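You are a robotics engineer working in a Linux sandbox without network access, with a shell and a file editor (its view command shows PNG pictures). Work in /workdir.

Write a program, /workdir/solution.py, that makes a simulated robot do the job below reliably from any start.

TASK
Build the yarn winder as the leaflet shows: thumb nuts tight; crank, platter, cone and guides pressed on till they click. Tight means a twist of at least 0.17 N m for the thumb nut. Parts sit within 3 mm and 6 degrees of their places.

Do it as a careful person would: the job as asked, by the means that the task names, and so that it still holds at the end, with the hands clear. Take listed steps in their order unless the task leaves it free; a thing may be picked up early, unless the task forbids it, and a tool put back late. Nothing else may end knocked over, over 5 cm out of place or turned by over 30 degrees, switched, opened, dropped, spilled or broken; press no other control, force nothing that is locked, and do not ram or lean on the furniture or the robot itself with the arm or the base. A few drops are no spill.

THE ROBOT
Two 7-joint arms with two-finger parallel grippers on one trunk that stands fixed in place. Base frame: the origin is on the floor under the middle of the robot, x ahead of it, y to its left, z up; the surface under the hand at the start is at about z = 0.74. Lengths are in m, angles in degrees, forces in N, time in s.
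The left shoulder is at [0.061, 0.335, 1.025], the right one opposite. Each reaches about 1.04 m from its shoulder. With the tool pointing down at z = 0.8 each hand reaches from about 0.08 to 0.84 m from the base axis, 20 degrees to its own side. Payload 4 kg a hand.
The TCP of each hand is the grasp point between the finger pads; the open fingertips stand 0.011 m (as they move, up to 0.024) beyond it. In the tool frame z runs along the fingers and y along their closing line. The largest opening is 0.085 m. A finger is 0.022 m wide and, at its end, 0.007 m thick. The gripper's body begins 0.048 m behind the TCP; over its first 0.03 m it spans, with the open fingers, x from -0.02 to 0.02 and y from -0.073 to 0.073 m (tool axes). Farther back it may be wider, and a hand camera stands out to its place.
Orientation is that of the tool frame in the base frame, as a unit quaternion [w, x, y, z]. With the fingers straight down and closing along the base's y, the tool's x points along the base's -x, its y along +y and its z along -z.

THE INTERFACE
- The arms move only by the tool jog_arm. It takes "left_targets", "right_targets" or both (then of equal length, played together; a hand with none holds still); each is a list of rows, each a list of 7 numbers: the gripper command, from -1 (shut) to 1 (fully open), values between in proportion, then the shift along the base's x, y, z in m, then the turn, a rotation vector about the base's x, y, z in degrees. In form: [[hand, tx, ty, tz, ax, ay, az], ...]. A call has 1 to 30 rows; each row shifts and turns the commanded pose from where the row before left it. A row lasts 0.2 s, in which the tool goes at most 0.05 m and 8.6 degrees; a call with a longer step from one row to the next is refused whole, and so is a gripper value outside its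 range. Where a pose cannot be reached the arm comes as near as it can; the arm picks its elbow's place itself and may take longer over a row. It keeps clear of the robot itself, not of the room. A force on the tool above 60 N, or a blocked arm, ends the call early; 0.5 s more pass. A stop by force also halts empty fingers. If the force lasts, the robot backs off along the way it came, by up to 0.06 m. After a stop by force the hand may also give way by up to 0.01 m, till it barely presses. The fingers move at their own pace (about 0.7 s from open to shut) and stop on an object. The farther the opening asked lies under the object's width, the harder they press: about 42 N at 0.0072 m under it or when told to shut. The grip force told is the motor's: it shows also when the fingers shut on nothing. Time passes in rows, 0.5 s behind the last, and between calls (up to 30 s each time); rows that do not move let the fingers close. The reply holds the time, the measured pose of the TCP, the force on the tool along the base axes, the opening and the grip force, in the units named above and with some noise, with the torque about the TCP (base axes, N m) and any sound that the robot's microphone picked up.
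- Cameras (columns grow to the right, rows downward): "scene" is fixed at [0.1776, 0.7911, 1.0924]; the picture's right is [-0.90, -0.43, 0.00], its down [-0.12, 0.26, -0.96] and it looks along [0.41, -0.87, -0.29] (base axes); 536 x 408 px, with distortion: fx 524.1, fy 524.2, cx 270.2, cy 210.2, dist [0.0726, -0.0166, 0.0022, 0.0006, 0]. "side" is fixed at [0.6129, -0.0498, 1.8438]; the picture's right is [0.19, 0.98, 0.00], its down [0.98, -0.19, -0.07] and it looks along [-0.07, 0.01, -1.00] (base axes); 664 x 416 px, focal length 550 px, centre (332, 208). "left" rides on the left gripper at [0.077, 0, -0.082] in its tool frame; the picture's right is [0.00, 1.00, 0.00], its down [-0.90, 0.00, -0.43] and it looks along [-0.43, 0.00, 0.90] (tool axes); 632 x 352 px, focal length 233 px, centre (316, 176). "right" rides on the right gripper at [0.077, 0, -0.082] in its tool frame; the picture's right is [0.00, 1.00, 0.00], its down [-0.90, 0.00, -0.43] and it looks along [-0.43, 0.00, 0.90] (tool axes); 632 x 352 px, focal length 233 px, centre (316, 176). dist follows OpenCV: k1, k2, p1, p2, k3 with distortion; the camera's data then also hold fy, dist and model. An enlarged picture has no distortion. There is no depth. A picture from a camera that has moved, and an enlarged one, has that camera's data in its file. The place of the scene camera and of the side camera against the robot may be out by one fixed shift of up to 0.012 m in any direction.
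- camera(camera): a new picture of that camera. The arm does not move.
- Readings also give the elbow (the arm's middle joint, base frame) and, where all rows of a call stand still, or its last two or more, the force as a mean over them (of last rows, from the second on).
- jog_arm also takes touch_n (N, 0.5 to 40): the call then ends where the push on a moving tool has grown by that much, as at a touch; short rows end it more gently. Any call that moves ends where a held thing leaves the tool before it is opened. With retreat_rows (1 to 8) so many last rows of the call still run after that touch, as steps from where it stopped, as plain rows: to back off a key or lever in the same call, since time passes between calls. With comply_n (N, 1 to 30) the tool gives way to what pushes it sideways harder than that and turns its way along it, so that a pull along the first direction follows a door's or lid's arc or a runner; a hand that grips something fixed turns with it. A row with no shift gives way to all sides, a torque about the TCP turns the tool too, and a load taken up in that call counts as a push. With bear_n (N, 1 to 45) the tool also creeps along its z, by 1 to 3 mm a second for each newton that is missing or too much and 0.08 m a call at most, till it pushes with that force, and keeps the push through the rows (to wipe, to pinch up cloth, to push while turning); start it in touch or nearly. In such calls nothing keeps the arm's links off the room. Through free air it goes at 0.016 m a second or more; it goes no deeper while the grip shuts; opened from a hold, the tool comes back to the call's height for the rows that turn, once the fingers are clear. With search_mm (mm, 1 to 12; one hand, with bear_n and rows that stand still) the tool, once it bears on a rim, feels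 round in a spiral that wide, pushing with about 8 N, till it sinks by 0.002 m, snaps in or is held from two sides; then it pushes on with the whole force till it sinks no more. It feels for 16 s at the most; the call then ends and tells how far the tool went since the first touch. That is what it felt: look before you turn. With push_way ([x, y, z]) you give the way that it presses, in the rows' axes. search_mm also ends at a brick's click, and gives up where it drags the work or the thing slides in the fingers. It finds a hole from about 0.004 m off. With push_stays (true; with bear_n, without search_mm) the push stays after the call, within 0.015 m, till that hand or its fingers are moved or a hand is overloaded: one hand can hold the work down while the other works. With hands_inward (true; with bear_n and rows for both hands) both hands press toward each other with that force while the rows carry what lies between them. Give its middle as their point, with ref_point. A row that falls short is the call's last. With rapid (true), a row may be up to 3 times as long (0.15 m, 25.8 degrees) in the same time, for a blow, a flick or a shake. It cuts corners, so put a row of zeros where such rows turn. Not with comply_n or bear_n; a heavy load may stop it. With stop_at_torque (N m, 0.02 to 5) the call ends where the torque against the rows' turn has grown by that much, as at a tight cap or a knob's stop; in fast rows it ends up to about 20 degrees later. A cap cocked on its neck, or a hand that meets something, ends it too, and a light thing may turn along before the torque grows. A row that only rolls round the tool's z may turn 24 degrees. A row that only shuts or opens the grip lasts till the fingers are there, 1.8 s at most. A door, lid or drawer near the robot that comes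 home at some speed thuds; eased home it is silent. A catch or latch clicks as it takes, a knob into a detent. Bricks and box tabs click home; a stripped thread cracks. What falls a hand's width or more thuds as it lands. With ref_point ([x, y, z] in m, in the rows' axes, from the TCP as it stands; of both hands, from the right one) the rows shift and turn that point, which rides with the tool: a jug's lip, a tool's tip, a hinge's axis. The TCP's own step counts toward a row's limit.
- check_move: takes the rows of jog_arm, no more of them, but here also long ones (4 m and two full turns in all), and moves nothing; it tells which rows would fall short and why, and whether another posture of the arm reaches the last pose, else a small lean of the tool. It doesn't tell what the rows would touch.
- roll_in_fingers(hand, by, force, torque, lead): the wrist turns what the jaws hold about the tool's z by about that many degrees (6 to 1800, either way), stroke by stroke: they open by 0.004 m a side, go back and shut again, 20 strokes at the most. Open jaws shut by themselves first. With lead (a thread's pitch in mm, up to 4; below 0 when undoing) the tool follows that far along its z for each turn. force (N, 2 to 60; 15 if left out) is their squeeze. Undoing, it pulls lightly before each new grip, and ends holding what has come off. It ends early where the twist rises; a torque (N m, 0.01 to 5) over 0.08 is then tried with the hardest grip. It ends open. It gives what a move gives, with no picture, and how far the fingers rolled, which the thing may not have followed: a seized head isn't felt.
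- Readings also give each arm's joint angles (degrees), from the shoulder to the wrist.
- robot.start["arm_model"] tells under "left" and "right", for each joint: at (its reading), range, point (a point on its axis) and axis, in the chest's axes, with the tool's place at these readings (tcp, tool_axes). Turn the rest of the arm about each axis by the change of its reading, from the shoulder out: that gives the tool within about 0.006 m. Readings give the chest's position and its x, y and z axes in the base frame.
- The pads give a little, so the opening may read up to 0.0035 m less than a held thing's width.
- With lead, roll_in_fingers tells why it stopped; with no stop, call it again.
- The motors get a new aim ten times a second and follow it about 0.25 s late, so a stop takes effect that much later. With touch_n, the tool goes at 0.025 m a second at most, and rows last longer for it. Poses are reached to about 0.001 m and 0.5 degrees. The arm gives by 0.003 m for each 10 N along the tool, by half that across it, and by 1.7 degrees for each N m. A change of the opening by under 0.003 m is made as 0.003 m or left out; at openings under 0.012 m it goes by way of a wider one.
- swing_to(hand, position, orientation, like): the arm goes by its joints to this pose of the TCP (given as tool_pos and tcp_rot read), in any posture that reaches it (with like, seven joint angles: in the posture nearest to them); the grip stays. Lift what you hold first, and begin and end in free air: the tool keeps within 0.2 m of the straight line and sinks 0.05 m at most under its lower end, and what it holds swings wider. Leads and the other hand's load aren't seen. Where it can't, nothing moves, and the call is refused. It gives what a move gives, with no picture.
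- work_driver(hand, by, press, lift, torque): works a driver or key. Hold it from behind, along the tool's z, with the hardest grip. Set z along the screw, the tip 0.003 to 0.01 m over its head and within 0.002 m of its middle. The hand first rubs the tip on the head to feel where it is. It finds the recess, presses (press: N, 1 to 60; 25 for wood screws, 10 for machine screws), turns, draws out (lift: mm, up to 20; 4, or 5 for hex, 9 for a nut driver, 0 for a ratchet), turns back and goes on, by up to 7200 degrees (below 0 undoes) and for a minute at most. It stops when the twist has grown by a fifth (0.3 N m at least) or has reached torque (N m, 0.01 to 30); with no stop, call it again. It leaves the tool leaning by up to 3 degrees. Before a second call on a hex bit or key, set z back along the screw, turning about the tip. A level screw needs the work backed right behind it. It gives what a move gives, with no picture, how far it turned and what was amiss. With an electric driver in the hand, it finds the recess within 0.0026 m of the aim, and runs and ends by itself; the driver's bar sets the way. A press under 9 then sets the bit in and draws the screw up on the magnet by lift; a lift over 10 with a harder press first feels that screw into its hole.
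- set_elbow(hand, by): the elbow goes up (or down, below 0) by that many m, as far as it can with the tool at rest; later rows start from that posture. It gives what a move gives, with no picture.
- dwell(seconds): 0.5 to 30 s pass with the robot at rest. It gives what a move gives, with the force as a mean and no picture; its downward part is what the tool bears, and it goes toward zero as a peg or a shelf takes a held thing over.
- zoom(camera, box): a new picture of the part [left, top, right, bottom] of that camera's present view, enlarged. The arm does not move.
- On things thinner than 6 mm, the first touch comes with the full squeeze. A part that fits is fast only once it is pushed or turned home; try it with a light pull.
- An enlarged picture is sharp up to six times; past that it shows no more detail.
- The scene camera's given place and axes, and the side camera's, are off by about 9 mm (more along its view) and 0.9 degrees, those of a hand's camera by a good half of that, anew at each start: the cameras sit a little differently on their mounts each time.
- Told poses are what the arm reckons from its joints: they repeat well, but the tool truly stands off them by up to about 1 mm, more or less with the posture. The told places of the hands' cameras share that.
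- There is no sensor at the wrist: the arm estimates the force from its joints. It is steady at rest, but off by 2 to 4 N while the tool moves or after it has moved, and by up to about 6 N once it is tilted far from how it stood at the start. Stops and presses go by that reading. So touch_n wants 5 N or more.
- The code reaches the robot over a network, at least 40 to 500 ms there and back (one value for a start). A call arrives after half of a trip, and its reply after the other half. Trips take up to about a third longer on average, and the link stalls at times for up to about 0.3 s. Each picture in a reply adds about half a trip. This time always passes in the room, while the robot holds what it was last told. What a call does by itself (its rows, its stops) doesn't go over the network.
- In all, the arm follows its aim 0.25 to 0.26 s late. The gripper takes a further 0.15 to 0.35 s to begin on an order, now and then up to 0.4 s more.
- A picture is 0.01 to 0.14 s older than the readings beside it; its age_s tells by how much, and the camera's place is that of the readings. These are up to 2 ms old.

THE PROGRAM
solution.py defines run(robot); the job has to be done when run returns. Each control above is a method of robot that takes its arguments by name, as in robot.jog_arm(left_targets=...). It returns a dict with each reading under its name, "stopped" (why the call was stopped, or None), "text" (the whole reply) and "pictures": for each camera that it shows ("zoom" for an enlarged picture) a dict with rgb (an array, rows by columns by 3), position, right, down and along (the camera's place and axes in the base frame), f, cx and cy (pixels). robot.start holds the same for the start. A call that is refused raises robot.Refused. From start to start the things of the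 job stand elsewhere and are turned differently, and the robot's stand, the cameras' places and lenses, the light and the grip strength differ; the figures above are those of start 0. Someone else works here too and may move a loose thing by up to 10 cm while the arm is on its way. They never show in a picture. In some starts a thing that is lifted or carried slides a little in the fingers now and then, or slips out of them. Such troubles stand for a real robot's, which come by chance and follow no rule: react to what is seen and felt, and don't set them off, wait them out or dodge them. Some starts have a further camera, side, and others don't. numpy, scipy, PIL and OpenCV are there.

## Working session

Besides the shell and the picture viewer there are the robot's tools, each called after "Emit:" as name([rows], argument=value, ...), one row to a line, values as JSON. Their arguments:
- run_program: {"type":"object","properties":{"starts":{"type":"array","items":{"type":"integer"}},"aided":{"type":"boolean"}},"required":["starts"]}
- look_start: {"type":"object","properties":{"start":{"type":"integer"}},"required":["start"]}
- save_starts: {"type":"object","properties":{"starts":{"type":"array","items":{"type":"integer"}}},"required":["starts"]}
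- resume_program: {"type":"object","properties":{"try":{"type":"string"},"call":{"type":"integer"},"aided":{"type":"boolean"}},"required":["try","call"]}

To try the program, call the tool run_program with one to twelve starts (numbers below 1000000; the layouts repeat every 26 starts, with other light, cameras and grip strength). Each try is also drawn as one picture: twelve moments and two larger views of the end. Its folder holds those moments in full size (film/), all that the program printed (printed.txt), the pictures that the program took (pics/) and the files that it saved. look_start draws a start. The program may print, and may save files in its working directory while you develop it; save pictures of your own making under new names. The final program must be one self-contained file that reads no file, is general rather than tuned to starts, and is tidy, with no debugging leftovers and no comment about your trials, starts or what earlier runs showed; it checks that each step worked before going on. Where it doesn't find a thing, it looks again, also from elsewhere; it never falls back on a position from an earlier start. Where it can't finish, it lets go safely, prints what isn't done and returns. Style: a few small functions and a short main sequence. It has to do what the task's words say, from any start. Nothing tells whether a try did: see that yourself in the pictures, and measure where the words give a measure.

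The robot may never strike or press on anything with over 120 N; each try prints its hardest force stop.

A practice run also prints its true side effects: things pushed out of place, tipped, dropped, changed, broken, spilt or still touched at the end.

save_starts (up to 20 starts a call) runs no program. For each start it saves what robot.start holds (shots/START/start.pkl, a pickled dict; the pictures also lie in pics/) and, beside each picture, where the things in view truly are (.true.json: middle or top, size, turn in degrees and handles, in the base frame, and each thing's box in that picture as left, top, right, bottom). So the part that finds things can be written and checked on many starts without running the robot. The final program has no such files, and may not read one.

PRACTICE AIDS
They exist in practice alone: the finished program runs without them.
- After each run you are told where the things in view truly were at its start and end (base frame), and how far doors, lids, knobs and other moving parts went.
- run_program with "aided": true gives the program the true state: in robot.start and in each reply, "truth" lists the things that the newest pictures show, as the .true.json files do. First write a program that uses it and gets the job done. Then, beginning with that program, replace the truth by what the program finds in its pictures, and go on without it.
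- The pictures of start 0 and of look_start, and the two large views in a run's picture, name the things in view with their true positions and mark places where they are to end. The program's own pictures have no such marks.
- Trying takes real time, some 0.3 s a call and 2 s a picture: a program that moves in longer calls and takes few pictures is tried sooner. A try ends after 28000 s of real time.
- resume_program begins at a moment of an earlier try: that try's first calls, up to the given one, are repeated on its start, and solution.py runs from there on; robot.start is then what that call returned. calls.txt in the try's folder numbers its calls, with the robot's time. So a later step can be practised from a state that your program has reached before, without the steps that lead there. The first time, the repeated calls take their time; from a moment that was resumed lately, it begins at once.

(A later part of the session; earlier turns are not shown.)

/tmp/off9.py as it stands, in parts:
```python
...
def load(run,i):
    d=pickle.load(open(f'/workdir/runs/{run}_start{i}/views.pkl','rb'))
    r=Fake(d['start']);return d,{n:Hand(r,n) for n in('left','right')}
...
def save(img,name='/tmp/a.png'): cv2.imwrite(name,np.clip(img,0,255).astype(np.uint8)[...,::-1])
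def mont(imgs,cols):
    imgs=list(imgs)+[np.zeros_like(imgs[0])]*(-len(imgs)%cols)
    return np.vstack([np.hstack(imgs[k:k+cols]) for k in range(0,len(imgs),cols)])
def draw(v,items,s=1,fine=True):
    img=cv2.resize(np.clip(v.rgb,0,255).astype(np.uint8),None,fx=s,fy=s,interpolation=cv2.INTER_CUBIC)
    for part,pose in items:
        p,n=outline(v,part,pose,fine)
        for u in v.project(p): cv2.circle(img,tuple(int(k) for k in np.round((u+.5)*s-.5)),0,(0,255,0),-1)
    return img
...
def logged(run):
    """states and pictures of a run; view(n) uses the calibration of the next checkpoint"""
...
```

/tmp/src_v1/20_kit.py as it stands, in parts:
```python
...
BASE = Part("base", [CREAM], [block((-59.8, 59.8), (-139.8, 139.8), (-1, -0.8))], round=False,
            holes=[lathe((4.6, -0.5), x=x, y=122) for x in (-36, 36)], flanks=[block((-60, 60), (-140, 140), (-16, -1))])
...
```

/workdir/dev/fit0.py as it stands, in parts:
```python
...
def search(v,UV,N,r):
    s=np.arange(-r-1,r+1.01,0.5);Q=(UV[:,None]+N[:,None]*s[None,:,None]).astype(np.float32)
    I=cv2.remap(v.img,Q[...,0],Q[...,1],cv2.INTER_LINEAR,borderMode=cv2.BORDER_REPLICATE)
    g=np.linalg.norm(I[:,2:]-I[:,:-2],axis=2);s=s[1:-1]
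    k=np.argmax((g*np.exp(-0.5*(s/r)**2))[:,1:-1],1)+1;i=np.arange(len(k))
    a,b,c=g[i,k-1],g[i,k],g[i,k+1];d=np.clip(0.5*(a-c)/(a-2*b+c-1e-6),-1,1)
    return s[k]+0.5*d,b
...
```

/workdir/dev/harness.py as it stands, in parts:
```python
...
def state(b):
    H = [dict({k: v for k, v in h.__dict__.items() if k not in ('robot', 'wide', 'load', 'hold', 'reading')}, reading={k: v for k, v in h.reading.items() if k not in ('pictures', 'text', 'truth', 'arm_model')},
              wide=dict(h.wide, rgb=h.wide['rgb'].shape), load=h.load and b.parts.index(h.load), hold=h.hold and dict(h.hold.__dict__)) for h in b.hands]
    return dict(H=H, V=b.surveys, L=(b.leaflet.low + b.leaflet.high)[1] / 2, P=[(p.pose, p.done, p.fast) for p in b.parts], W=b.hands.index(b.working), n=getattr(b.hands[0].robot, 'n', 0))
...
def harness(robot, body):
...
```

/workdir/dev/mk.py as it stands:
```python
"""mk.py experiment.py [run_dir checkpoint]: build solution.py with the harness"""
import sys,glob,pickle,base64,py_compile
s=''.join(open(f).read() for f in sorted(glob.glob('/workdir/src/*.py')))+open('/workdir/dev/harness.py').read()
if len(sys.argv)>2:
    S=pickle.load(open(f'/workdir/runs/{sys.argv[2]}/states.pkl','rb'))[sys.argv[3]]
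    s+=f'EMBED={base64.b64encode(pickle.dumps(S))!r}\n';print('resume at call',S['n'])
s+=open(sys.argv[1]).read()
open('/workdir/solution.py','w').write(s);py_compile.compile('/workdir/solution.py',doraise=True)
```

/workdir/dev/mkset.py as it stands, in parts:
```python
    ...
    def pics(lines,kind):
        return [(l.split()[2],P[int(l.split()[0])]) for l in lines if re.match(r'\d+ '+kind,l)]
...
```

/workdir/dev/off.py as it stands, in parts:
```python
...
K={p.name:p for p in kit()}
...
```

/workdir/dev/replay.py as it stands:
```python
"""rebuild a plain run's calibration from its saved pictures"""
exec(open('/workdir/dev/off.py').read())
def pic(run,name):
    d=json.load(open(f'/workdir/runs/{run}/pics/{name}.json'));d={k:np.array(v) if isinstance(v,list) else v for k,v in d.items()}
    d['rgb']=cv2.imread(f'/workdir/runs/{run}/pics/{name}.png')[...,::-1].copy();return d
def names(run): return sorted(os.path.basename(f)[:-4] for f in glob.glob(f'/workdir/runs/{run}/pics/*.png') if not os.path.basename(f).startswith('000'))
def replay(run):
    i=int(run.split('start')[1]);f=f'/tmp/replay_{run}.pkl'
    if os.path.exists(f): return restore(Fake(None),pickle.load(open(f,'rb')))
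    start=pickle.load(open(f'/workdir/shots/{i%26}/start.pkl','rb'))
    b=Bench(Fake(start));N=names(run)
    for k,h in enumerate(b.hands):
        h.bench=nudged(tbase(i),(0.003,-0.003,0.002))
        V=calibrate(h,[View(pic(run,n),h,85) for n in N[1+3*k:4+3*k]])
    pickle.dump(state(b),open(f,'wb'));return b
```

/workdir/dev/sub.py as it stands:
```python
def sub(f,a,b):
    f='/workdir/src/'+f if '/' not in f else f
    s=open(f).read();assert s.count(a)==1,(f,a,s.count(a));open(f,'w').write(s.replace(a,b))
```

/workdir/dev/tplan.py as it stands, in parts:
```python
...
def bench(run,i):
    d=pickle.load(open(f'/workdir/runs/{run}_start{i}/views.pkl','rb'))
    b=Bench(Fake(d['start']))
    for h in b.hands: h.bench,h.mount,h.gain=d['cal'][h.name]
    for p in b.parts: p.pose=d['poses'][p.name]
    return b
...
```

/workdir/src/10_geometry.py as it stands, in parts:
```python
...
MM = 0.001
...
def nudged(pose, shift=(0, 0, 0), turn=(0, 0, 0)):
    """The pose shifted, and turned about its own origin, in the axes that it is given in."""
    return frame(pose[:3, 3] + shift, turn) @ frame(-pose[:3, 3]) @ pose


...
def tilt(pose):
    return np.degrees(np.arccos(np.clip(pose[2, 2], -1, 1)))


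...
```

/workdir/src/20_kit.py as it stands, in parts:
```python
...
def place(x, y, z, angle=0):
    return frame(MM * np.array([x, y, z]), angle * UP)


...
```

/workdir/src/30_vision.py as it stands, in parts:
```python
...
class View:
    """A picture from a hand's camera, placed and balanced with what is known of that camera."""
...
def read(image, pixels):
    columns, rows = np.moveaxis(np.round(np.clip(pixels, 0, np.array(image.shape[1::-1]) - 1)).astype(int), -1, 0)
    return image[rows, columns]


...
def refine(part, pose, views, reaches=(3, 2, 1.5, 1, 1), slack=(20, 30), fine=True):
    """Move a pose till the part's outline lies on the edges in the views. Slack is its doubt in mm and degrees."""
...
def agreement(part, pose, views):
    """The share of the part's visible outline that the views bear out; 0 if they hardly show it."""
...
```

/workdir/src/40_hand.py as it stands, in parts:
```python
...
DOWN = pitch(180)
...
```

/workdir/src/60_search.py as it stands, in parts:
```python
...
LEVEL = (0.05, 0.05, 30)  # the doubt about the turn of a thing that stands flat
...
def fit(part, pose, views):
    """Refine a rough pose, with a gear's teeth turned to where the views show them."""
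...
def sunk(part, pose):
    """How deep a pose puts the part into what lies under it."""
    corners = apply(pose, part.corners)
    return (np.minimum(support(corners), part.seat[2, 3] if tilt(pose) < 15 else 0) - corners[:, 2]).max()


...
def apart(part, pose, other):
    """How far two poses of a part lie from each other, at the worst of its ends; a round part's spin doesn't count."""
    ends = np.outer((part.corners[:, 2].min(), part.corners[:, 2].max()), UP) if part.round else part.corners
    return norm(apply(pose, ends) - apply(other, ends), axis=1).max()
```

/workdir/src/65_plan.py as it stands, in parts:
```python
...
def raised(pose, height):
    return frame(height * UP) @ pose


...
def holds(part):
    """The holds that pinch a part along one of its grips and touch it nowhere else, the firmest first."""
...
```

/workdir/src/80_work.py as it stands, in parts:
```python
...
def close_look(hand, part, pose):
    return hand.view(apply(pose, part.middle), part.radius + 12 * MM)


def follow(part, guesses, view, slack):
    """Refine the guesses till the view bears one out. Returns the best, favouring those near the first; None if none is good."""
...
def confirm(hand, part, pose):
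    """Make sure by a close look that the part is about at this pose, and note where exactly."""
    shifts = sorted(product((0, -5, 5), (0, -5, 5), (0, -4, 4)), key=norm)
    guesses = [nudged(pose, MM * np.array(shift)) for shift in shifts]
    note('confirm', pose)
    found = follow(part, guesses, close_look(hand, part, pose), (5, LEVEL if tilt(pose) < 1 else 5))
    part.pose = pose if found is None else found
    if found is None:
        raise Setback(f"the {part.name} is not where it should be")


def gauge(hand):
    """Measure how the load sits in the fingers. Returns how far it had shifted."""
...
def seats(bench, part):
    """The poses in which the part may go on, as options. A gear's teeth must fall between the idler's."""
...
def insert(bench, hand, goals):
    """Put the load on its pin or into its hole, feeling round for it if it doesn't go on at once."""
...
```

View /tmp/a.png

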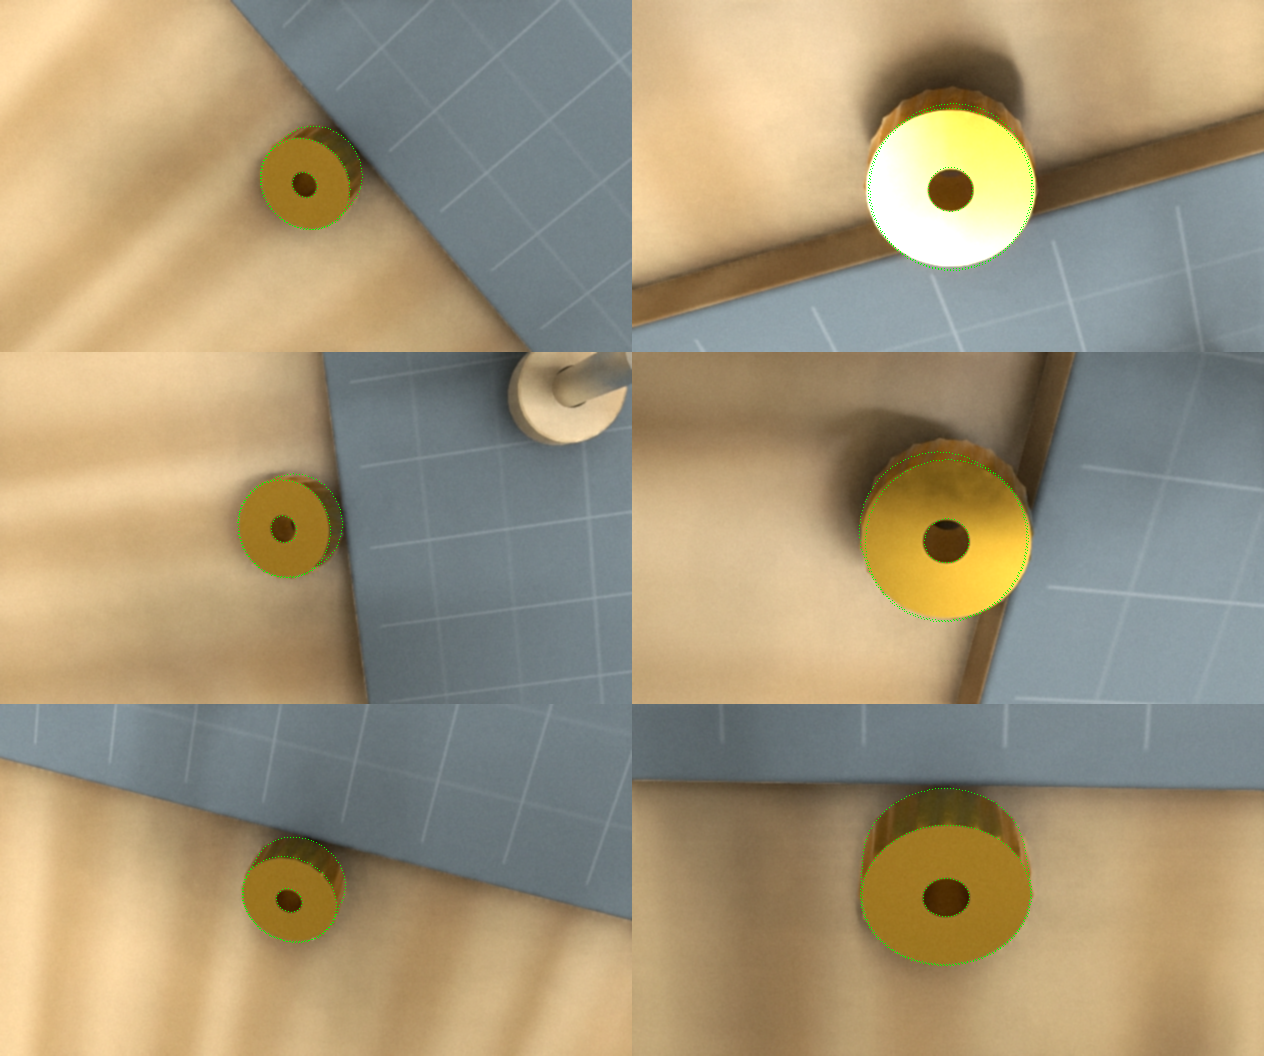

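```bash
cd /workdir && cat > /tmp/t7.py <<'E'
exec(open('/workdir/dev/replay.py').read())
import re
def unfmt(s):
    m=re.search(r'\[(.*?)\] z\[(.*?)\] t([\d.]+) h(\S+)',s)
    xyz=np.array(eval(m.group(1)))*MM;zx,zy=eval(m.group(2));t,hd=float(m.group(3)),float(m.group(4))
    z=np.array([np.sin(np.radians(zx)),np.sin(np.radians(zy)),np.cos(np.radians(t))]);z/=norm(z);c,s=np.cos(np.radians(hd)),np.sin(np.radians(hd))
    x=np.cross(z,(-s,c,0));x/=norm(x)
    if x@(c,s,0)<0: x=-x
    p=np.eye(4);p[:3,:3]=np.c_[x,np.cross(z,x),z];p[:3,3]=xyz;return p
last=[]
def note(*a): last[:]=a
for f in sorted(glob.glob(sys.argv[1])):
    run=f[5:-8]
    if not os.path.exists(f'runs/{run}/pics.pkl'): continue
    S,P,view=logged(run);L=open(f).read().split('\n')
    for k,l in enumerate(L):
        if '# confirm' not in l: continue
        p=unfmt(l)
        if tilt(p)<8: continue
        n=int(L[k+1].split()[0]);name=re.search(r'# follow (.*?) (\[|None)',L[k+2]).group(1);part=K[name];v=view(n);out=[]
        for slack,zs in (((5,5),(0,-4,4)),(((5,5,.3),(.3,.3,5)),(0,))):
            G=[nudged(p,MM*np.array(s)) for s in sorted(product((0,-5,5),(0,-5,5),zs),key=norm)]
            q=follow(part,G,v,slack);out.append('None'.ljust(24) if q is None else f'{last[-1]:.2f} d{apart(part,p,q)*1e3:4.1f} sunk{sunk(part,q)*1e3:5.1f}   ')
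        nxt=[x for x in L[k+3:k+14] if 'SETBACK' in x or '# follow' in x]
        print(run[1:],name.ljust(16),f't{tilt(p):3.0f}',*out,nxt[0][5:70] if nxt and 'SETB' in nxt[0] else '',flush=True)
E
export OMP_NUM_THREADS=1 OPENBLAS_NUM_THREADS=1; (python3 /tmp/t7.py 'runs/024*/log.txt' > /tmp/o1.txt 2>&1 &); python3 /tmp/t7.py 'runs/023*/log.txt'; sleep 20; cat /tmp/o1.txt
```

```text
23_start13 small gear       t108 0.95 d 1.6 sunk -1.1    0.95 d 1.1 sunk -0.4    
23_start13 large gear       t 36 0.88 d 2.9 sunk  1.9    0.88 d 2.7 sunk  1.1    
23_start13 crank            t 90 0.91 d 3.9 sunk  0.9    0.75 d 3.2 sunk  0.6    
23_start13 winding cone     t 92 0.97 d 0.9 sunk  1.0    0.97 d 0.7 sunk  0.9    
23_start13 winding cone     t 93 0.97 d 2.0 sunk  0.7    0.96 d 2.0 sunk  0.7    
23_start13 far yarn guide   t 87 0.93 d 2.2 sunk  2.2    0.94 d 0.4 sunk  0.1    
23_start13 near yarn guide  t122 0.73 d 0.9 sunk -0.5    0.73 d 0.8 sunk -0.0    
23_start22 idler gear       t 25 0.99 d 0.7 sunk  0.1    0.98 d 0.6 sunk  0.1    
23_start22 large gear       t 13 0.93 d 1.5 sunk  1.4    0.93 d 1.1 sunk  0.8    
23_start22 large gear       t 26 0.93 d 1.6 sunk  0.9    0.94 d 1.1 sunk  0.5    
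23_start22 crank            t 89 None                     None                     SETBACK the crank is not where it should be
23_start22 crank            t 91 0.84 d 5.1 sunk  0.5    0.67 d 3.2 sunk  4.4    
23_start22 winding cone     t 92 0.96 d 1.6 sunk  1.0    0.97 d 1.1 sunk  0.6    
23_start22 winding cone     t 92 0.95 d 1.7 sunk  1.1    0.96 d 1.0 sunk  0.6    
23_start22 far yarn guide   t 88 0.88 d 2.5 sunk  1.9    0.85 d 0.8 sunk  0.0    
23_start22 far yarn guide   t 87 0.88 d 5.8 sunk  5.7    0.90 d 0.8 sunk  0.2    SETBACK the left arm was stopped: stopped in row 7 (left hand): t
23_start22 far yarn guide   t 87 0.90 d 4.4 sunk  4.2    0.93 d 1.8 sunk  0.2    
23_start22 far yarn guide   t 79 0.93 d 2.2 sunk  2.0    0.94 d 0.6 sunk  0.2    
23_start22 near yarn guide  t 97 0.88 d 3.5 sunk  1.4    0.88 d 4.3 sunk -1.4    
23_start22 near yarn guide  t 87 0.92 d 3.7 sunk  3.4    0.94 d 1.4 sunk  0.2    
23_start22 near yarn guide  t 87 0.87 d 7.3 sunk  7.0    0.95 d 1.6 sunk  0.1    
23_start22 near yarn guide  t 87 0.86 d 7.4 sunk  7.3    0.92 d 1.3 sunk  0.2    
23_start22 near yarn guide  t 88 0.90 d 5.4 sunk  4.8    0.95 d 1.6 sunk  0.1    
23_start22 near yarn guide  t 87 0.88 d 7.1 sunk  6.7    0.94 d 1.6 sunk  0.2    
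23_start22 near yarn guide  t 87 0.89 d 4.3 sunk  4.2    0.93 d 1.0 sunk  0.2    
23_start25 large gear       t 27 0.93 d 1.4 sunk  0.8    0.94 d 1.0 sunk  0.4    
23_start25 crank            t 90 0.83 d 5.0 sunk  1.9    0.68 d 3.7 sunk  0.8    
23_start25 winding cone     t 94 0.95 d 3.6 sunk  1.3    0.79 d 1.1 sunk  0.3    
23_start25 winding cone     t 95 0.84 d 4.6 sunk  1.0    0.70 d 1.3 sunk  0.5    
23_start25 far yarn guide   t 88 0.91 d 3.2 sunk  3.2    0.93 d 0.2 sunk  0.3    
23_start25 far yarn guide   t 86 0.69 d 4.5 sunk  4.4    0.64 d 0.9 sunk  0.2    SETBACK the left arm was stopped: stopped in row 6 (left hand): t
23_start25 far yarn guide   t 87 0.75 d 4.1 sunk  4.2    0.73 d 0.6 sunk  0.4    
23_start25 far yarn guide   t 87 0.83 d 3.7 sunk  3.9    0.83 d 0.5 sunk  0.5    SETBACK the left arm was stopped: stopped in row 5 (left hand): t
23_start25 far yarn guide   t 87 0.68 d 8.2 sunk  8.1    0.69 d 0.6 sunk  0.2    
23_start25 far yarn guide   t 87 0.72 d 4.4 sunk  4.4    0.73 d 0.5 sunk  0.2    
23_start25 far yarn guide   t 87 0.79 d 4.1 sunk  4.1    0.81 d 0.8 sunk  0.2    
23_start25 far yarn guide   t 87 0.68 d 4.1 sunk  4.0    0.70 d 1.0 sunk  0.2    
23_start25 far yarn guide   t 87 0.89 d 4.1 sunk  4.1    0.90 d 0.5 sunk  0.2    SETBACK the left arm was stopped: stopped in row 5 (left hand): t
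23_start3 large gear       t 17 0.93 d 1.9 sunk  1.1    0.93 d 1.4 sunk  0.6    
23_start3 crank            t 90 None                     None                     SETBACK the crank is not where it should be
23_start3 crank            t 89 0.77 d 3.7 sunk  1.4    0.77 d 3.8 sunk  1.3    
23_start3 winding cone     t 92 0.97 d 1.3 sunk  1.0    0.97 d 0.9 sunk  0.4    
23_start3 winding cone     t 93 0.90 d 1.7 sunk  1.0    0.91 d 0.7 sunk  0.5    
23_start3 winding cone     t 92 0.89 d 2.9 sunk  1.6    0.88 d 1.7 sunk  0.9    
23_start3 far yarn guide   t 76 0.91 d 1.9 sunk  1.8    0.87 d 0.8 sunk  0.2    
23_start3 near yarn guide  t 91 0.73 d 7.5 sunk  1.7    0.71 d 1.7 sunk  0.3    
23_start3 near yarn guide  t 88 0.88 d 7.4 sunk  5.8    0.95 d 0.5 sunk -0.4    
23_start3 near yarn guide  t 88 0.90 d 5.8 sunk  4.6    0.95 d 0.4 sunk  0.2    
23_start3 near yarn guide  t 87 0.89 d 5.3 sunk  4.8    0.94 d 0.6 sunk -0.2    
23_start3 near yarn guide  t 88 0.89 d 5.9 sunk  4.7    0.96 d 0.4 sunk -0.2    
23_start3 near yarn guide  t 88 0.89 d 6.5 sunk  5.0    0.95 d 0.5 sunk -0.5    
23_start3 near yarn guide  t 87 0.88 d 7.1 sunk  6.5    0.95 d 0.6 sunk -0.3    
23_start3 near yarn guide  t 88 0.91 d 3.6 sunk  3.1    0.94 d 0.5 sunk -0.2    
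23_start6 small gear       t 95 0.94 d 1.5 sunk  1.0    0.95 d 0.8 sunk  0.4    
23_start6 large gear       t 14 0.95 d 1.1 sunk  1.0    0.95 d 0.7 sunk  0.6    
23_start6 left thumb nut   t 18 0.82 d 9.3 sunk  7.0    0.94 d 0.8 sunk -0.4    SETBACK the left thumb nut needs another hold
23_start6 left thumb nut   t 18 0.85 d 7.9 sunk  5.8    0.94 d 1.1 sunk -0.5    SETBACK the left thumb nut needs another hold
23_start6 left thumb nut   t 21 0.92 d 0.6 sunk -0.3    0.93 d 0.6 sunk -0.2    
23_start6 crank            t 90 0.79 d 5.4 sunk  2.0    0.60 d 7.1 sunk  0.3    
23_start6 winding cone     t 92 0.93 d 2.9 sunk  2.9    0.94 d 1.6 sunk  1.7    
23_start6 winding cone     t 90 0.78 d 4.5 sunk  3.1    0.80 d 2.7 sunk  1.4    
23_start6 far yarn guide   t 87 0.98 d 1.6 sunk  1.3    0.98 d 0.7 sunk  0.2    
23_start6 near yarn guide  t 87 0.65 d12.7 sunk 13.5    0.68 d 1.4 sunk  1.1    
23_start6 near yarn guide  t 88 0.86 d 8.8 sunk  8.8    0.93 d 1.2 sunk  0.7    
23_start6 near yarn guide  t 88 0.88 d 7.2 sunk  7.2    0.95 d 0.9 sunk  0.5    
23_start6 near yarn guide  t 87 0.90 d 5.4 sunk  5.7    0.92 d 1.2 sunk  0.8    
23_start6 near yarn guide  t 87 0.91 d 3.4 sunk  3.1    0.85 d 2.6 sunk  0.2    
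23_start6 near yarn guide  t 88 0.85 d 3.5 sunk -0.1    0.87 d 1.1 sunk -0.0    
23_start6 near yarn guide  t 87 0.94 d 2.3 sunk  1.6    0.94 d 0.3 sunk -0.5    
23_start9 idler gear       t 25 0.94 d 1.3 sunk  0.9    0.94 d 1.1 sunk  0.5    
23_start9 crank            t 90 0.81 d 5.7 sunk  1.5    None                     
23_start9 winding cone     t 92 0.96 d 1.9 sunk  1.3    0.96 d 1.8 sunk  0.5    
23_start9 winding cone     t 92 0.97 d 1.1 sunk  0.9    0.97 d 0.7 sunk  0.6    
23_start9 far yarn guide   t 87 0.95 d 1.6 sunk  1.5    0.95 d 0.6 sunk -0.0    
23_start9 far yarn guide   t 78 0.87 d 3.4 sunk  3.4    0.90 d 0.7 sunk  0.3    
23_start9 near yarn guide  t 88 0.93 d 3.5 sunk  2.8    0.95 d 1.7 sunk -0.0    
23_start9 near yarn guide  t 87 0.93 d 3.8 sunk  3.8    0.90 d 1.7 sunk  0.2    
23_start9 near yarn guide  t106 0.89 d 3.9 sunk  0.8    0.85 d 1.2 sunk -0.0    
24_start12 far yarn guide   t 88 0.97 d 2.4 sunk  2.1    0.93 d 0.4 sunk -0.0    
24_start12 far yarn guide   t 88 0.92 d 3.6 sunk  2.2    0.87 d 0.8 sunk  0.1    
24_start22 far yarn guide   t 87 0.83 d 4.4 sunk  0.6    0.80 d 3.2 sunk  0.1    
24_start22 far yarn guide   t 86 0.79 d 0.7 sunk -0.3    0.78 d 0.6 sunk -0.3    
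24_start22 near yarn guide  t 87 0.94 d 3.5 sunk  3.4    0.91 d 1.1 sunk  0.2    
24_start22 near yarn guide  t101 0.81 d 6.1 sunk  1.5    0.58 d 3.6 sunk -0.9    
24_start22 near yarn guide  t 86 0.96 d 1.7 sunk  2.4    0.97 d 1.4 sunk  1.3    
24_start22 near yarn guide  t 87 0.81 d 4.9 sunk  1.7    0.80 d 1.2 sunk  0.4    
24_start22 far yarn guide   t 86 0.91 d 4.7 sunk  2.3    0.94 d 1.5 sunk  0.9    SETBACK the far yarn guide needs another hold
24_start22 far yarn guide   t 87 0.85 d 5.7 sunk  5.5    0.85 d 1.4 sunk  0.1    SETBACK the left arm was stopped: stopped in row 5 (left hand): t
24_start22 far yarn guide   t 86 0.92 d 3.9 sunk  1.9    0.95 d 1.7 sunk  0.7    
24_start22 near yarn guide  t 86 0.87 d 3.6 sunk  0.6    0.75 d 1.2 sunk  0.5    
24_start22 near yarn guide  t 87 0.93 d 1.8 sunk  0.9    0.94 d 1.1 sunk  0.3    
24_start25 far yarn guide   t 86 0.78 d 6.6 sunk  4.5    0.82 d 1.3 sunk  0.9    SETBACK the far yarn guide needs another hold
24_start25 far yarn guide   t 87 0.70 d 2.2 sunk  2.4    0.73 d 1.0 sunk  0.4    SETBACK the far yarn guide needs another hold
24_start25 far yarn guide   t 87 0.81 d 4.9 sunk  3.5    0.83 d 1.2 sunk  0.7    SETBACK the far yarn guide needs another hold
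24_start25 far yarn guide   t 98 None                     None                     
24_start25 far yarn guide   t 95 None                     None                     SETBACK the far yarn guide needs another hold
24_start25 near yarn guide  t 87 0.59 d 6.0 sunk  5.2    0.71 d 1.2 sunk  0.7    SETBACK the near yarn guide needs another hold
24_start25 near yarn guide  t 85 0.72 d 7.3 sunk 10.8    0.79 d 1.1 sunk  3.7    SETBACK the near yarn guide needs another hold
24_start25 near yarn guide  t 87 0.79 d 5.3 sunk  5.0    0.85 d 1.3 sunk  0.1    SETBACK the near yarn guide needs another hold
24_start25 near yarn guide  t 87 0.56 d 9.8 sunk  8.2    0.73 d 1.0 sunk  0.2    SETBACK the near yarn guide needs another hold
24_start3 far yarn guide   t 87 0.89 d 4.0 sunk  3.5    0.93 d 1.0 sunk -0.2    
24_start3 near yarn guide  t 84 0.81 d 3.8 sunk  3.3    0.80 d 2.7 sunk  6.1    
24_start3 near yarn guide  t 86 0.94 d 1.5 sunk -0.2    0.92 d 0.9 sunk -0.0    
24_start3 far yarn guide   t 87 0.91 d 2.9 sunk  1.7    0.87 d 0.6 sunk -0.1    
24_start3 far yarn guide   t 87 0.89 d 1.2 sunk -0.1    0.89 d 1.6 sunk -0.1    
24_start3 far yarn guide   t100 0.70 d 3.0 sunk  2.2    0.69 d 1.7 sunk  0.0    
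24_start3 near yarn guide  t 86 0.82 d 2.5 sunk  0.1    0.74 d 5.4 sunk  0.7    
24_start3 near yarn guide  t 87 0.86 d 2.4 sunk  1.8    0.86 d 0.4 sunk -0.2    
24_start3 far yarn guide   t 87 0.95 d 1.9 sunk  1.8    0.94 d 0.7 sunk  0.3    
24_start3 near yarn guide  t 78 0.78 d 6.2 sunk  6.2    0.79 d 1.9 sunk  0.2    
24_start9 far yarn guide   t 88 0.87 d 2.0 sunk  0.5    0.86 d 2.2 sunk  0.0    
24_start9 far yarn guide   t 86 0.82 d 6.8 sunk  5.4    0.76 d 3.1 sunk  1.4    
24_start9 far yarn guide   t 87 0.91 d 4.4 sunk  3.4    0.89 d 1.2 sunk  0.2    SETBACK the far yarn guide needs another hold
24_start9 far yarn guide   t 86 0.89 d 3.6 sunk  1.9    0.84 d 1.9 sunk  0.5    SETBACK the far yarn guide needs another hold
24_start9 far yarn guide   t 88 0.95 d 3.1 sunk  2.8    0.88 d 1.3 sunk  0.1    
24_start9 near yarn guide  t 87 0.91 d 3.5 sunk  2.5    0.78 d 2.7 sunk  0.3    
24_start9 near yarn guide  t 32 None                     None                     SETBACK the near yarn guide is not where it should be
24_start9 near yarn guide  t 87 0.94 d 2.0 sunk  1.3    0.93 d 1.7 sunk  0.2    
24_start9 far yarn guide   t 88 0.92 d 2.7 sunk  1.5    0.88 d 0.5 sunk -0.8    
24_start9 near yarn guide  t 86 0.88 d 1.8 sunk -0.0    0.86 d 3.6 sunk -0.1    
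24_start9 far yarn guide   t 91 0.87 d 4.3 sunk  2.7    0.78 d 2.5 sunk -0.6    
24_start9 near yarn guide  t 86 0.69 d 7.3 sunk  8.0    0.71 d 1.6 sunk  1.0    
```

```bash
cd /workdir && cat > /tmp/t8.py <<'E'
exec(open('/workdir/dev/replay.py').read())
import re
last=[]
def note(*a): last[:]=a
def both(tag,part,p,v):
    out=[]
    for slack,zs in (((5,5),(0,-4,4)),(((5,5,.3),(.3,.3,5)),(0,))):
        G=[nudged(p,MM*np.array(s)) for s in sorted(product((0,-5,5),(0,-5,5),zs),key=norm)]
        q=follow(part,G,v,slack);out.append('None'.ljust(24) if q is None else f'{last[-1]:.2f} d{apart(part,p,q)*1e3:4.1f} sunk{sunk(part,q)*1e3:5.1f}   ')
    print(tag,fmt(p),*out,flush=True)
for f in sorted(glob.glob('runs/023*/log.txt')):
    run=f[5:-8];S,P,view=logged(run);L=open(f).read().split('\n');zs=[];part=K['crank']
    for k,l in enumerate(L):
        m=re.match(r'(\d+) (zoom|camera)',l)
        if m: zs.append((int(m.group(1)),m.group(2)))
        m=re.match(r'\s+# search crank \[(.*?)\] z\[(.*?)\] t([\d.]+) h(\S+)',l)
        if m and zs[-1][1]=='zoom':
            xyz=np.array(eval(m.group(1)))*MM;zx,zy=eval(m.group(2));t,hd=float(m.group(3)),float(m.group(4))
            z=np.array([np.sin(np.radians(zx)),np.sin(np.radians(zy)),np.cos(np.radians(t))]);x=np.array([np.cos(np.radians(hd)),np.sin(np.radians(hd)),0]);x-=z*(x@z);x/=norm(x)
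            p=np.eye(4);p[:3,:3]=np.c_[x,np.cross(z,x),z/norm(z)];p[:3,3]=xyz
            Z=[view(n) for n,_ in zs[-2:]];p=fit(part,fit(part,p,Z),Z)
            n=[int(x.split()[0]) for x in L[k:] if re.match(r'\d+ zoom',x)][0]
            both(run,part,raised(p,np.clip(sunk(part,p),0,2*MM)),view(n))
E
python3 /tmp/t8.py
```

```text
023_start13 [-82.8, -363.8, -3.9] z[72.5, 17.5] t90.6 h107.5 0.93 d 2.1 sunk  0.9    0.88 d 1.7 sunk  0.7   
023_start22 [-2.2, -273.2, -3.7] z[-0.3, 89.4] t89.5 h-179.8 None                     None                    
023_start22 [1.1, -350.6, -3.5] z[5.0, 85.0] t90.0 h175.0 0.87 d 1.8 sunk  0.6    0.90 d 0.9 sunk  0.6   
023_start25 [-115.5, -165.2, -3.5] z[82.1, 7.9] t90.0 h97.9 0.86 d 3.0 sunk  1.8    0.84 d 1.4 sunk  0.7   
023_start3 [-50.9, -403.4, -4.0] z[54.4, 35.6] t89.4 h125.6 None                     None                    
023_start3 [-81.9, -358.9, -3.5] z[54.6, 35.4] t90.3 h125.4 0.76 d 4.5 sunk  1.2    0.88 d 2.2 sunk  0.4   
023_start6 [-48.1, -351.1, -3.6] z[-70.4, -19.6] t90.1 h-70.4 0.83 d 2.8 sunk  2.0    0.77 d 1.9 sunk  1.1   
023_start9 [-103.7, -40.2, -4.1] z[37.4, 52.6] t90.1 h142.6 0.85 d 2.9 sunk  1.5    0.86 d 1.6 sunk  0.9   
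```

```bash
cd /workdir && python3 - <<'E'
exec(open('/workdir/dev/sub.py').read())
sub('80_work.py','''    """Make sure by a close look that the part is about at this pose, and note where exactly."""
    shifts = sorted(product((0, -5, 5), (0, -5, 5), (0, -4, 4)), key=norm)
''','''    """Make sure by a close look that the part is about at this pose, and note where exactly.

    A part that leans or lies keeps its height and slope, which a single view judges badly.
    """
    leaning = tilt(pose) > 8
    slack = ((5, 5, 0.3), (0.3, 0.3, 5)) if leaning else (5, LEVEL if tilt(pose) < 1 else 5)
    shifts = sorted(product((0, -5, 5), (0, -5, 5), (0,) if leaning else (0, -4, 4)), key=norm)
''')
sub('80_work.py','close_look(hand, part, pose), (5, LEVEL if tilt(pose) < 1 else 5))','close_look(hand, part, pose), slack)')
E
python3 -c "
import cv2,numpy as np
fs=['460_zoom','466_zoom','472_zoom','473_right','547_zoom','560_zoom','566_zoom','567_right']
im=[cv2.imread(f'runs/025_start46/pics/{f}.png') for f in fs]
cv2.imwrite('/tmp/a.png',np.vstack([np.hstack(im[k:k+2]) for k in range(0,8,2)]))"; sed -n '425,445p' runs/025_start46/calls.txt | tr '\n' ';'
```

```text
425 1216.4 s camera;426 1217.7 s jog_arm;427 1220.2 s jog_arm;428 1221.2 s jog_arm;429 1222.2 s jog_arm;430 1224.2 s jog_arm;431 1225.1 s jog_arm;432 1226.1 s jog_arm;433 1228.6 s jog_arm;434 1229.5 s jog_arm;435 1230.6 s jog_arm;436 1232.8 s jog_arm;437 1233.8 s jog_arm;438 1234.8 s jog_arm;439 1237.0 s jog_arm;440 1238.0 s jog_arm;441 1239.0 s jog_arm;442 1241.3 s jog_arm;443 1242.3 s jog_arm;444 1243.3 s jog_arm;445 1245.6 s jog_arm;
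```

View /tmp/a.png

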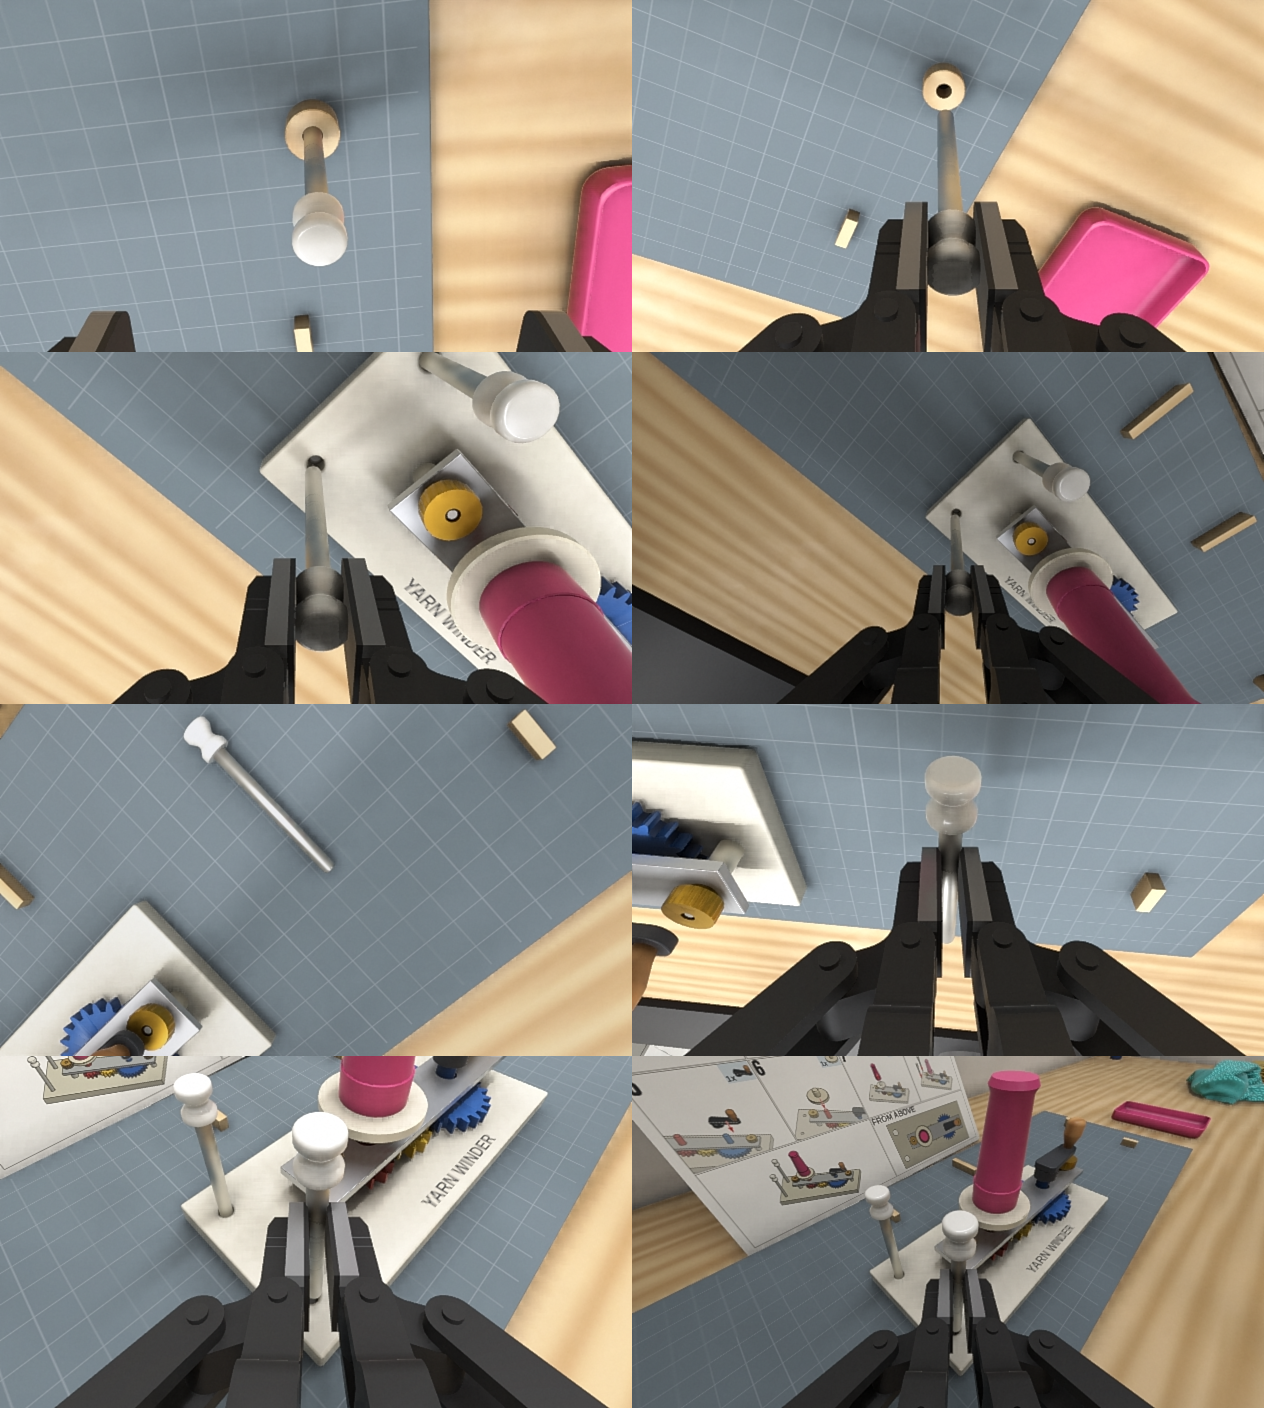

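```bash
cd /workdir && sed -n '405,426p' runs/025_start46/calls.txt | tr '\n' ';'; cat > /tmp/t9.py <<'E'
exec(open('/workdir/dev/replay.py').read())
def note(*a): print('  ',*[fmt(x) if isinstance(x,np.ndarray) and x.shape==(4,4) else x for x in a])
run='025_start46';b=replay(run);h=b.hands[1];part=b.parts[10];ims=[]
print(fmt(h.mount))
v=View(pic(run,'460_zoom'),h,85);p=follow(part,[place(95,-375,-16)],v,(5,LEVEL));ims.append(draw(v,[(part,p)]))
hold=[x for x in holds(part) if x.width==16][0];print(fmt(hold.pose))
for n in ('466_zoom','472_zoom'):
    v=View(pic(run,n),h,15);print('tool',fmt(v.tool),fmt(v.tool@DOWN))
    for slack in (5,5),(1,1):
        q=follow(part,[v.tool@inv(hold.pose)],v,slack);print('     in tool',fmt(inv(v.tool)@q))
    q=follow(part,[v.tool@inv(hold.pose)],v,(5,5))
    ims.append(draw(v,[(part,q),(BASE,np.eye(4))]))
v=View(pic(run,'473_right'),h,15);base=refine(BASE,np.eye(4),[v],(6,4,3,2,1.5,1),(2,0.3));print(fmt(base),agreement(BASE,base,[v]));ims.append(draw(v,[(part,q),(BASE,base)]))
save(mont(ims,2))
E
python3 /tmp/t9.py
```

```text
405 1184.1 s dwell;406 1184.2 s zoom;407 1190.2 s swing_to;408 1191.3 s dwell;409 1191.3 s zoom;410 1196.0 s swing_to;411 1196.7 s jog_arm;412 1196.8 s zoom;413 1198.7 s jog_arm;414 1200.3 s jog_arm;415 1202.9 s jog_arm;416 1204.5 s jog_arm;417 1206.5 s jog_arm;418 1206.5 s zoom;419 1208.7 s jog_arm;420 1210.5 s swing_to;421 1212.4 s swing_to;422 1214.5 s jog_arm;423 1216.1 s jog_arm;424 1216.2 s zoom;425 1216.4 s camera;426 1217.7 s jog_arm;[-6.3, -5.7, -4.6] z[0.0, 0.0] t0.1 h0.2
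   follow near yarn guide [95.7, -374.2, -15.8] z[0.0, 0.0] t0.0 h1.2 0.8514762359778572
[-0.0, -0.0, 107.2] z[0.0, 0.0] t180.0 h-90.0
tool [92.6, -372.5, 143.4] z[0.2, -0.4] t179.5 h24.1 [92.6, -372.5, 143.4] z[-0.2, 0.4] t0.5 h-155.9
   follow near yarn guide [94.2, -374.0, 35.6] z[0.3, 1.2] t1.3 h113.9 0.964833603990277
     in tool [0.8, 1.1, 107.9] z[0.8, -0.5] t179.0 h-89.8
   follow near yarn guide [94.0, -374.1, 35.2] z[0.2, 1.2] t1.2 h114.1 0.9470210159043203
     in tool [0.6, 1.1, 108.2] z[0.8, -0.5] t179.1 h-90.0
   follow near yarn guide [94.2, -374.0, 35.6] z[0.3, 1.2] t1.3 h113.9 0.964833603990277
tool [-39.1, 122.0, 116.2] z[-0.0, 0.6] t179.4 h45.1 [-39.1, 122.0, 116.2] z[0.0, -0.6] t0.6 h-134.9
   follow near yarn guide [-37.9, 122.9, 7.9] z[0.1, 0.4] t0.4 h135.0 0.9489934822870599
     in tool [0.8, 0.9, 108.3] z[0.7, -0.6] t179.1 h-89.9
   follow near yarn guide [-38.0, 122.9, 7.9] z[0.1, 0.3] t0.3 h135.1 0.9393793587093255
     in tool [0.7, 0.9, 108.3] z[0.7, -0.5] t179.1 h-90.0
   follow near yarn guide [-37.9, 122.9, 7.9] z[0.1, 0.4] t0.4 h135.0 0.9489934822870599
[-0.1, 0.9, 1.1] z[-0.1, 0.3] t0.3 h-0.1 0.8182107
```

View /tmp/a.png

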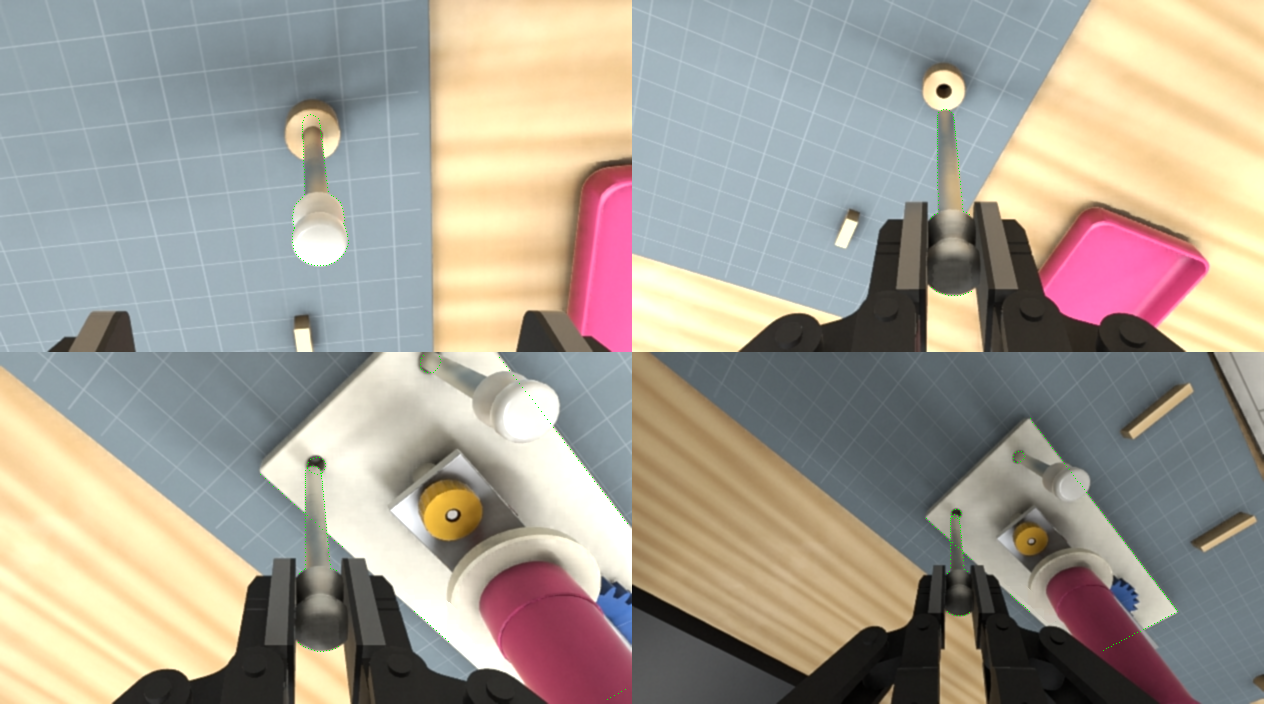

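```bash
cd /workdir && mkdir -p runs/x46 && cat > /tmp/t10.py <<'E'
exec(open('/workdir/dev/replay.py').read())
b=replay('025_start46')
for p in b.parts[:-1]: p.pose,p.done,p.fast=p.seat,True,True
h=b.hands[1];h.load=b.parts[-1];h.load.pose=place(95,-375,-16);h.hold=[x for x in holds(h.load) if x.width==16][0];h.grip=-1.;b.working=h
S=state(b);S['n']=418;pickle.dump({'a':S},open('runs/x46/states.pkl','wb'))
E
python3 /tmp/t10.py; cat > dev/e8.py <<'E'
def body(b):
    R=b.hands[0].robot;h=b.hands[1]
    for x in b.hands:
        x.reading=R.dwell(seconds=0.5);x.aim=x.bench@x.pose
    gauge(h)
    try: insert(b,h,seats(b,h.load))
    except Setback as s: print(s)
    print(h['joint angles'])
def run(robot): harness(robot,body)
E
python3 dev/mk.py dev/e8.py x46 a
```

```text
resume at call 418
```

Emit:
resume_program(try="025_start46", call=418)

```text
start 46: the program ran to its end; ended at 1303 s after 67 calls; force stops 0; side effects: yw guide1 is still touched; picture: runs/026_start46/film.png
truly, at the start (base frame, m): large gear middle [0.462, -0.242, 0.773], turned -86.0 degrees; idler gear middle [0.617, 0.335, 0.76], turned 111.0 degrees; small gear middle [0.528, 0.332, 0.775], turned -54.0 degrees; gear plate middle [0.723, -0.048, 0.765], turned -90.0 degrees; thumb nut middle [0.661, 0.402, 0.749], turned 119.0 degrees; yarn guide middle [0.683, 0.335, 0.803], turned -90.0 degrees; thumb nut middle [0.635, -0.48, 0.749], turned 163.0 degrees; yarn guide middle [0.683, -0.415, 0.803], turned -90.0 degrees; crank middle [0.57, -0.25, 0.761], turned -1.0 degrees; platter middle [0.461, 0.124, 0.759], turned 28.0 degrees; winding cone middle [0.683, -0.255, 0.795], turned -90.0 degrees; winder base middle [0.588, -0.04, 0.779], turned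 -90.0 degrees; yarn winder board middle [0.623, -0.04, 0.753], turned -90.0 degrees; pink tray middle [0.558, -0.595, 0.751], turned 0.0 degrees
truly, at the end (base frame, m): large gear middle [0.588, -0.1, 0.793], turned -73.0 degrees; idler gear middle [0.588, -0.043, 0.778], turned 64.0 degrees; small gear middle [0.588, -0.003, 0.793], turned -93.0 degrees; gear plate middle [0.587, -0.059, 0.792], turned -90.0 degrees; thumb nut middle [0.588, 0.038, 0.802], turned -144.0 degrees; yarn guide middle [0.624, 0.082, 0.807], turned -132.0 degrees; thumb nut middle [0.588, -0.154, 0.802], turned 88.0 degrees; yarn guide middle [0.546, 0.081, 0.825], turned -61.0 degrees; crank middle [0.588, -0.122, 0.831], turned -89.0 degrees; platter middle [0.588, -0.003, 0.825], turned 18.0 degrees; winding cone middle [0.588, -0.003, 0.871], turned -73.0 degrees; winder base middle [0.588, -0.04, 0.779], turned -90.0 degrees; yarn winder board middle [0.623, -0.04, 0.753], turned -90.0 degrees; yarn winder leaflet middle [0.878, -0.028, 0.873], turned -88.0 degrees
the near yarn guide does not go on
[38.9, 52.1, -1.8, 55.4, 0.8, 71.3, 4.8]
```

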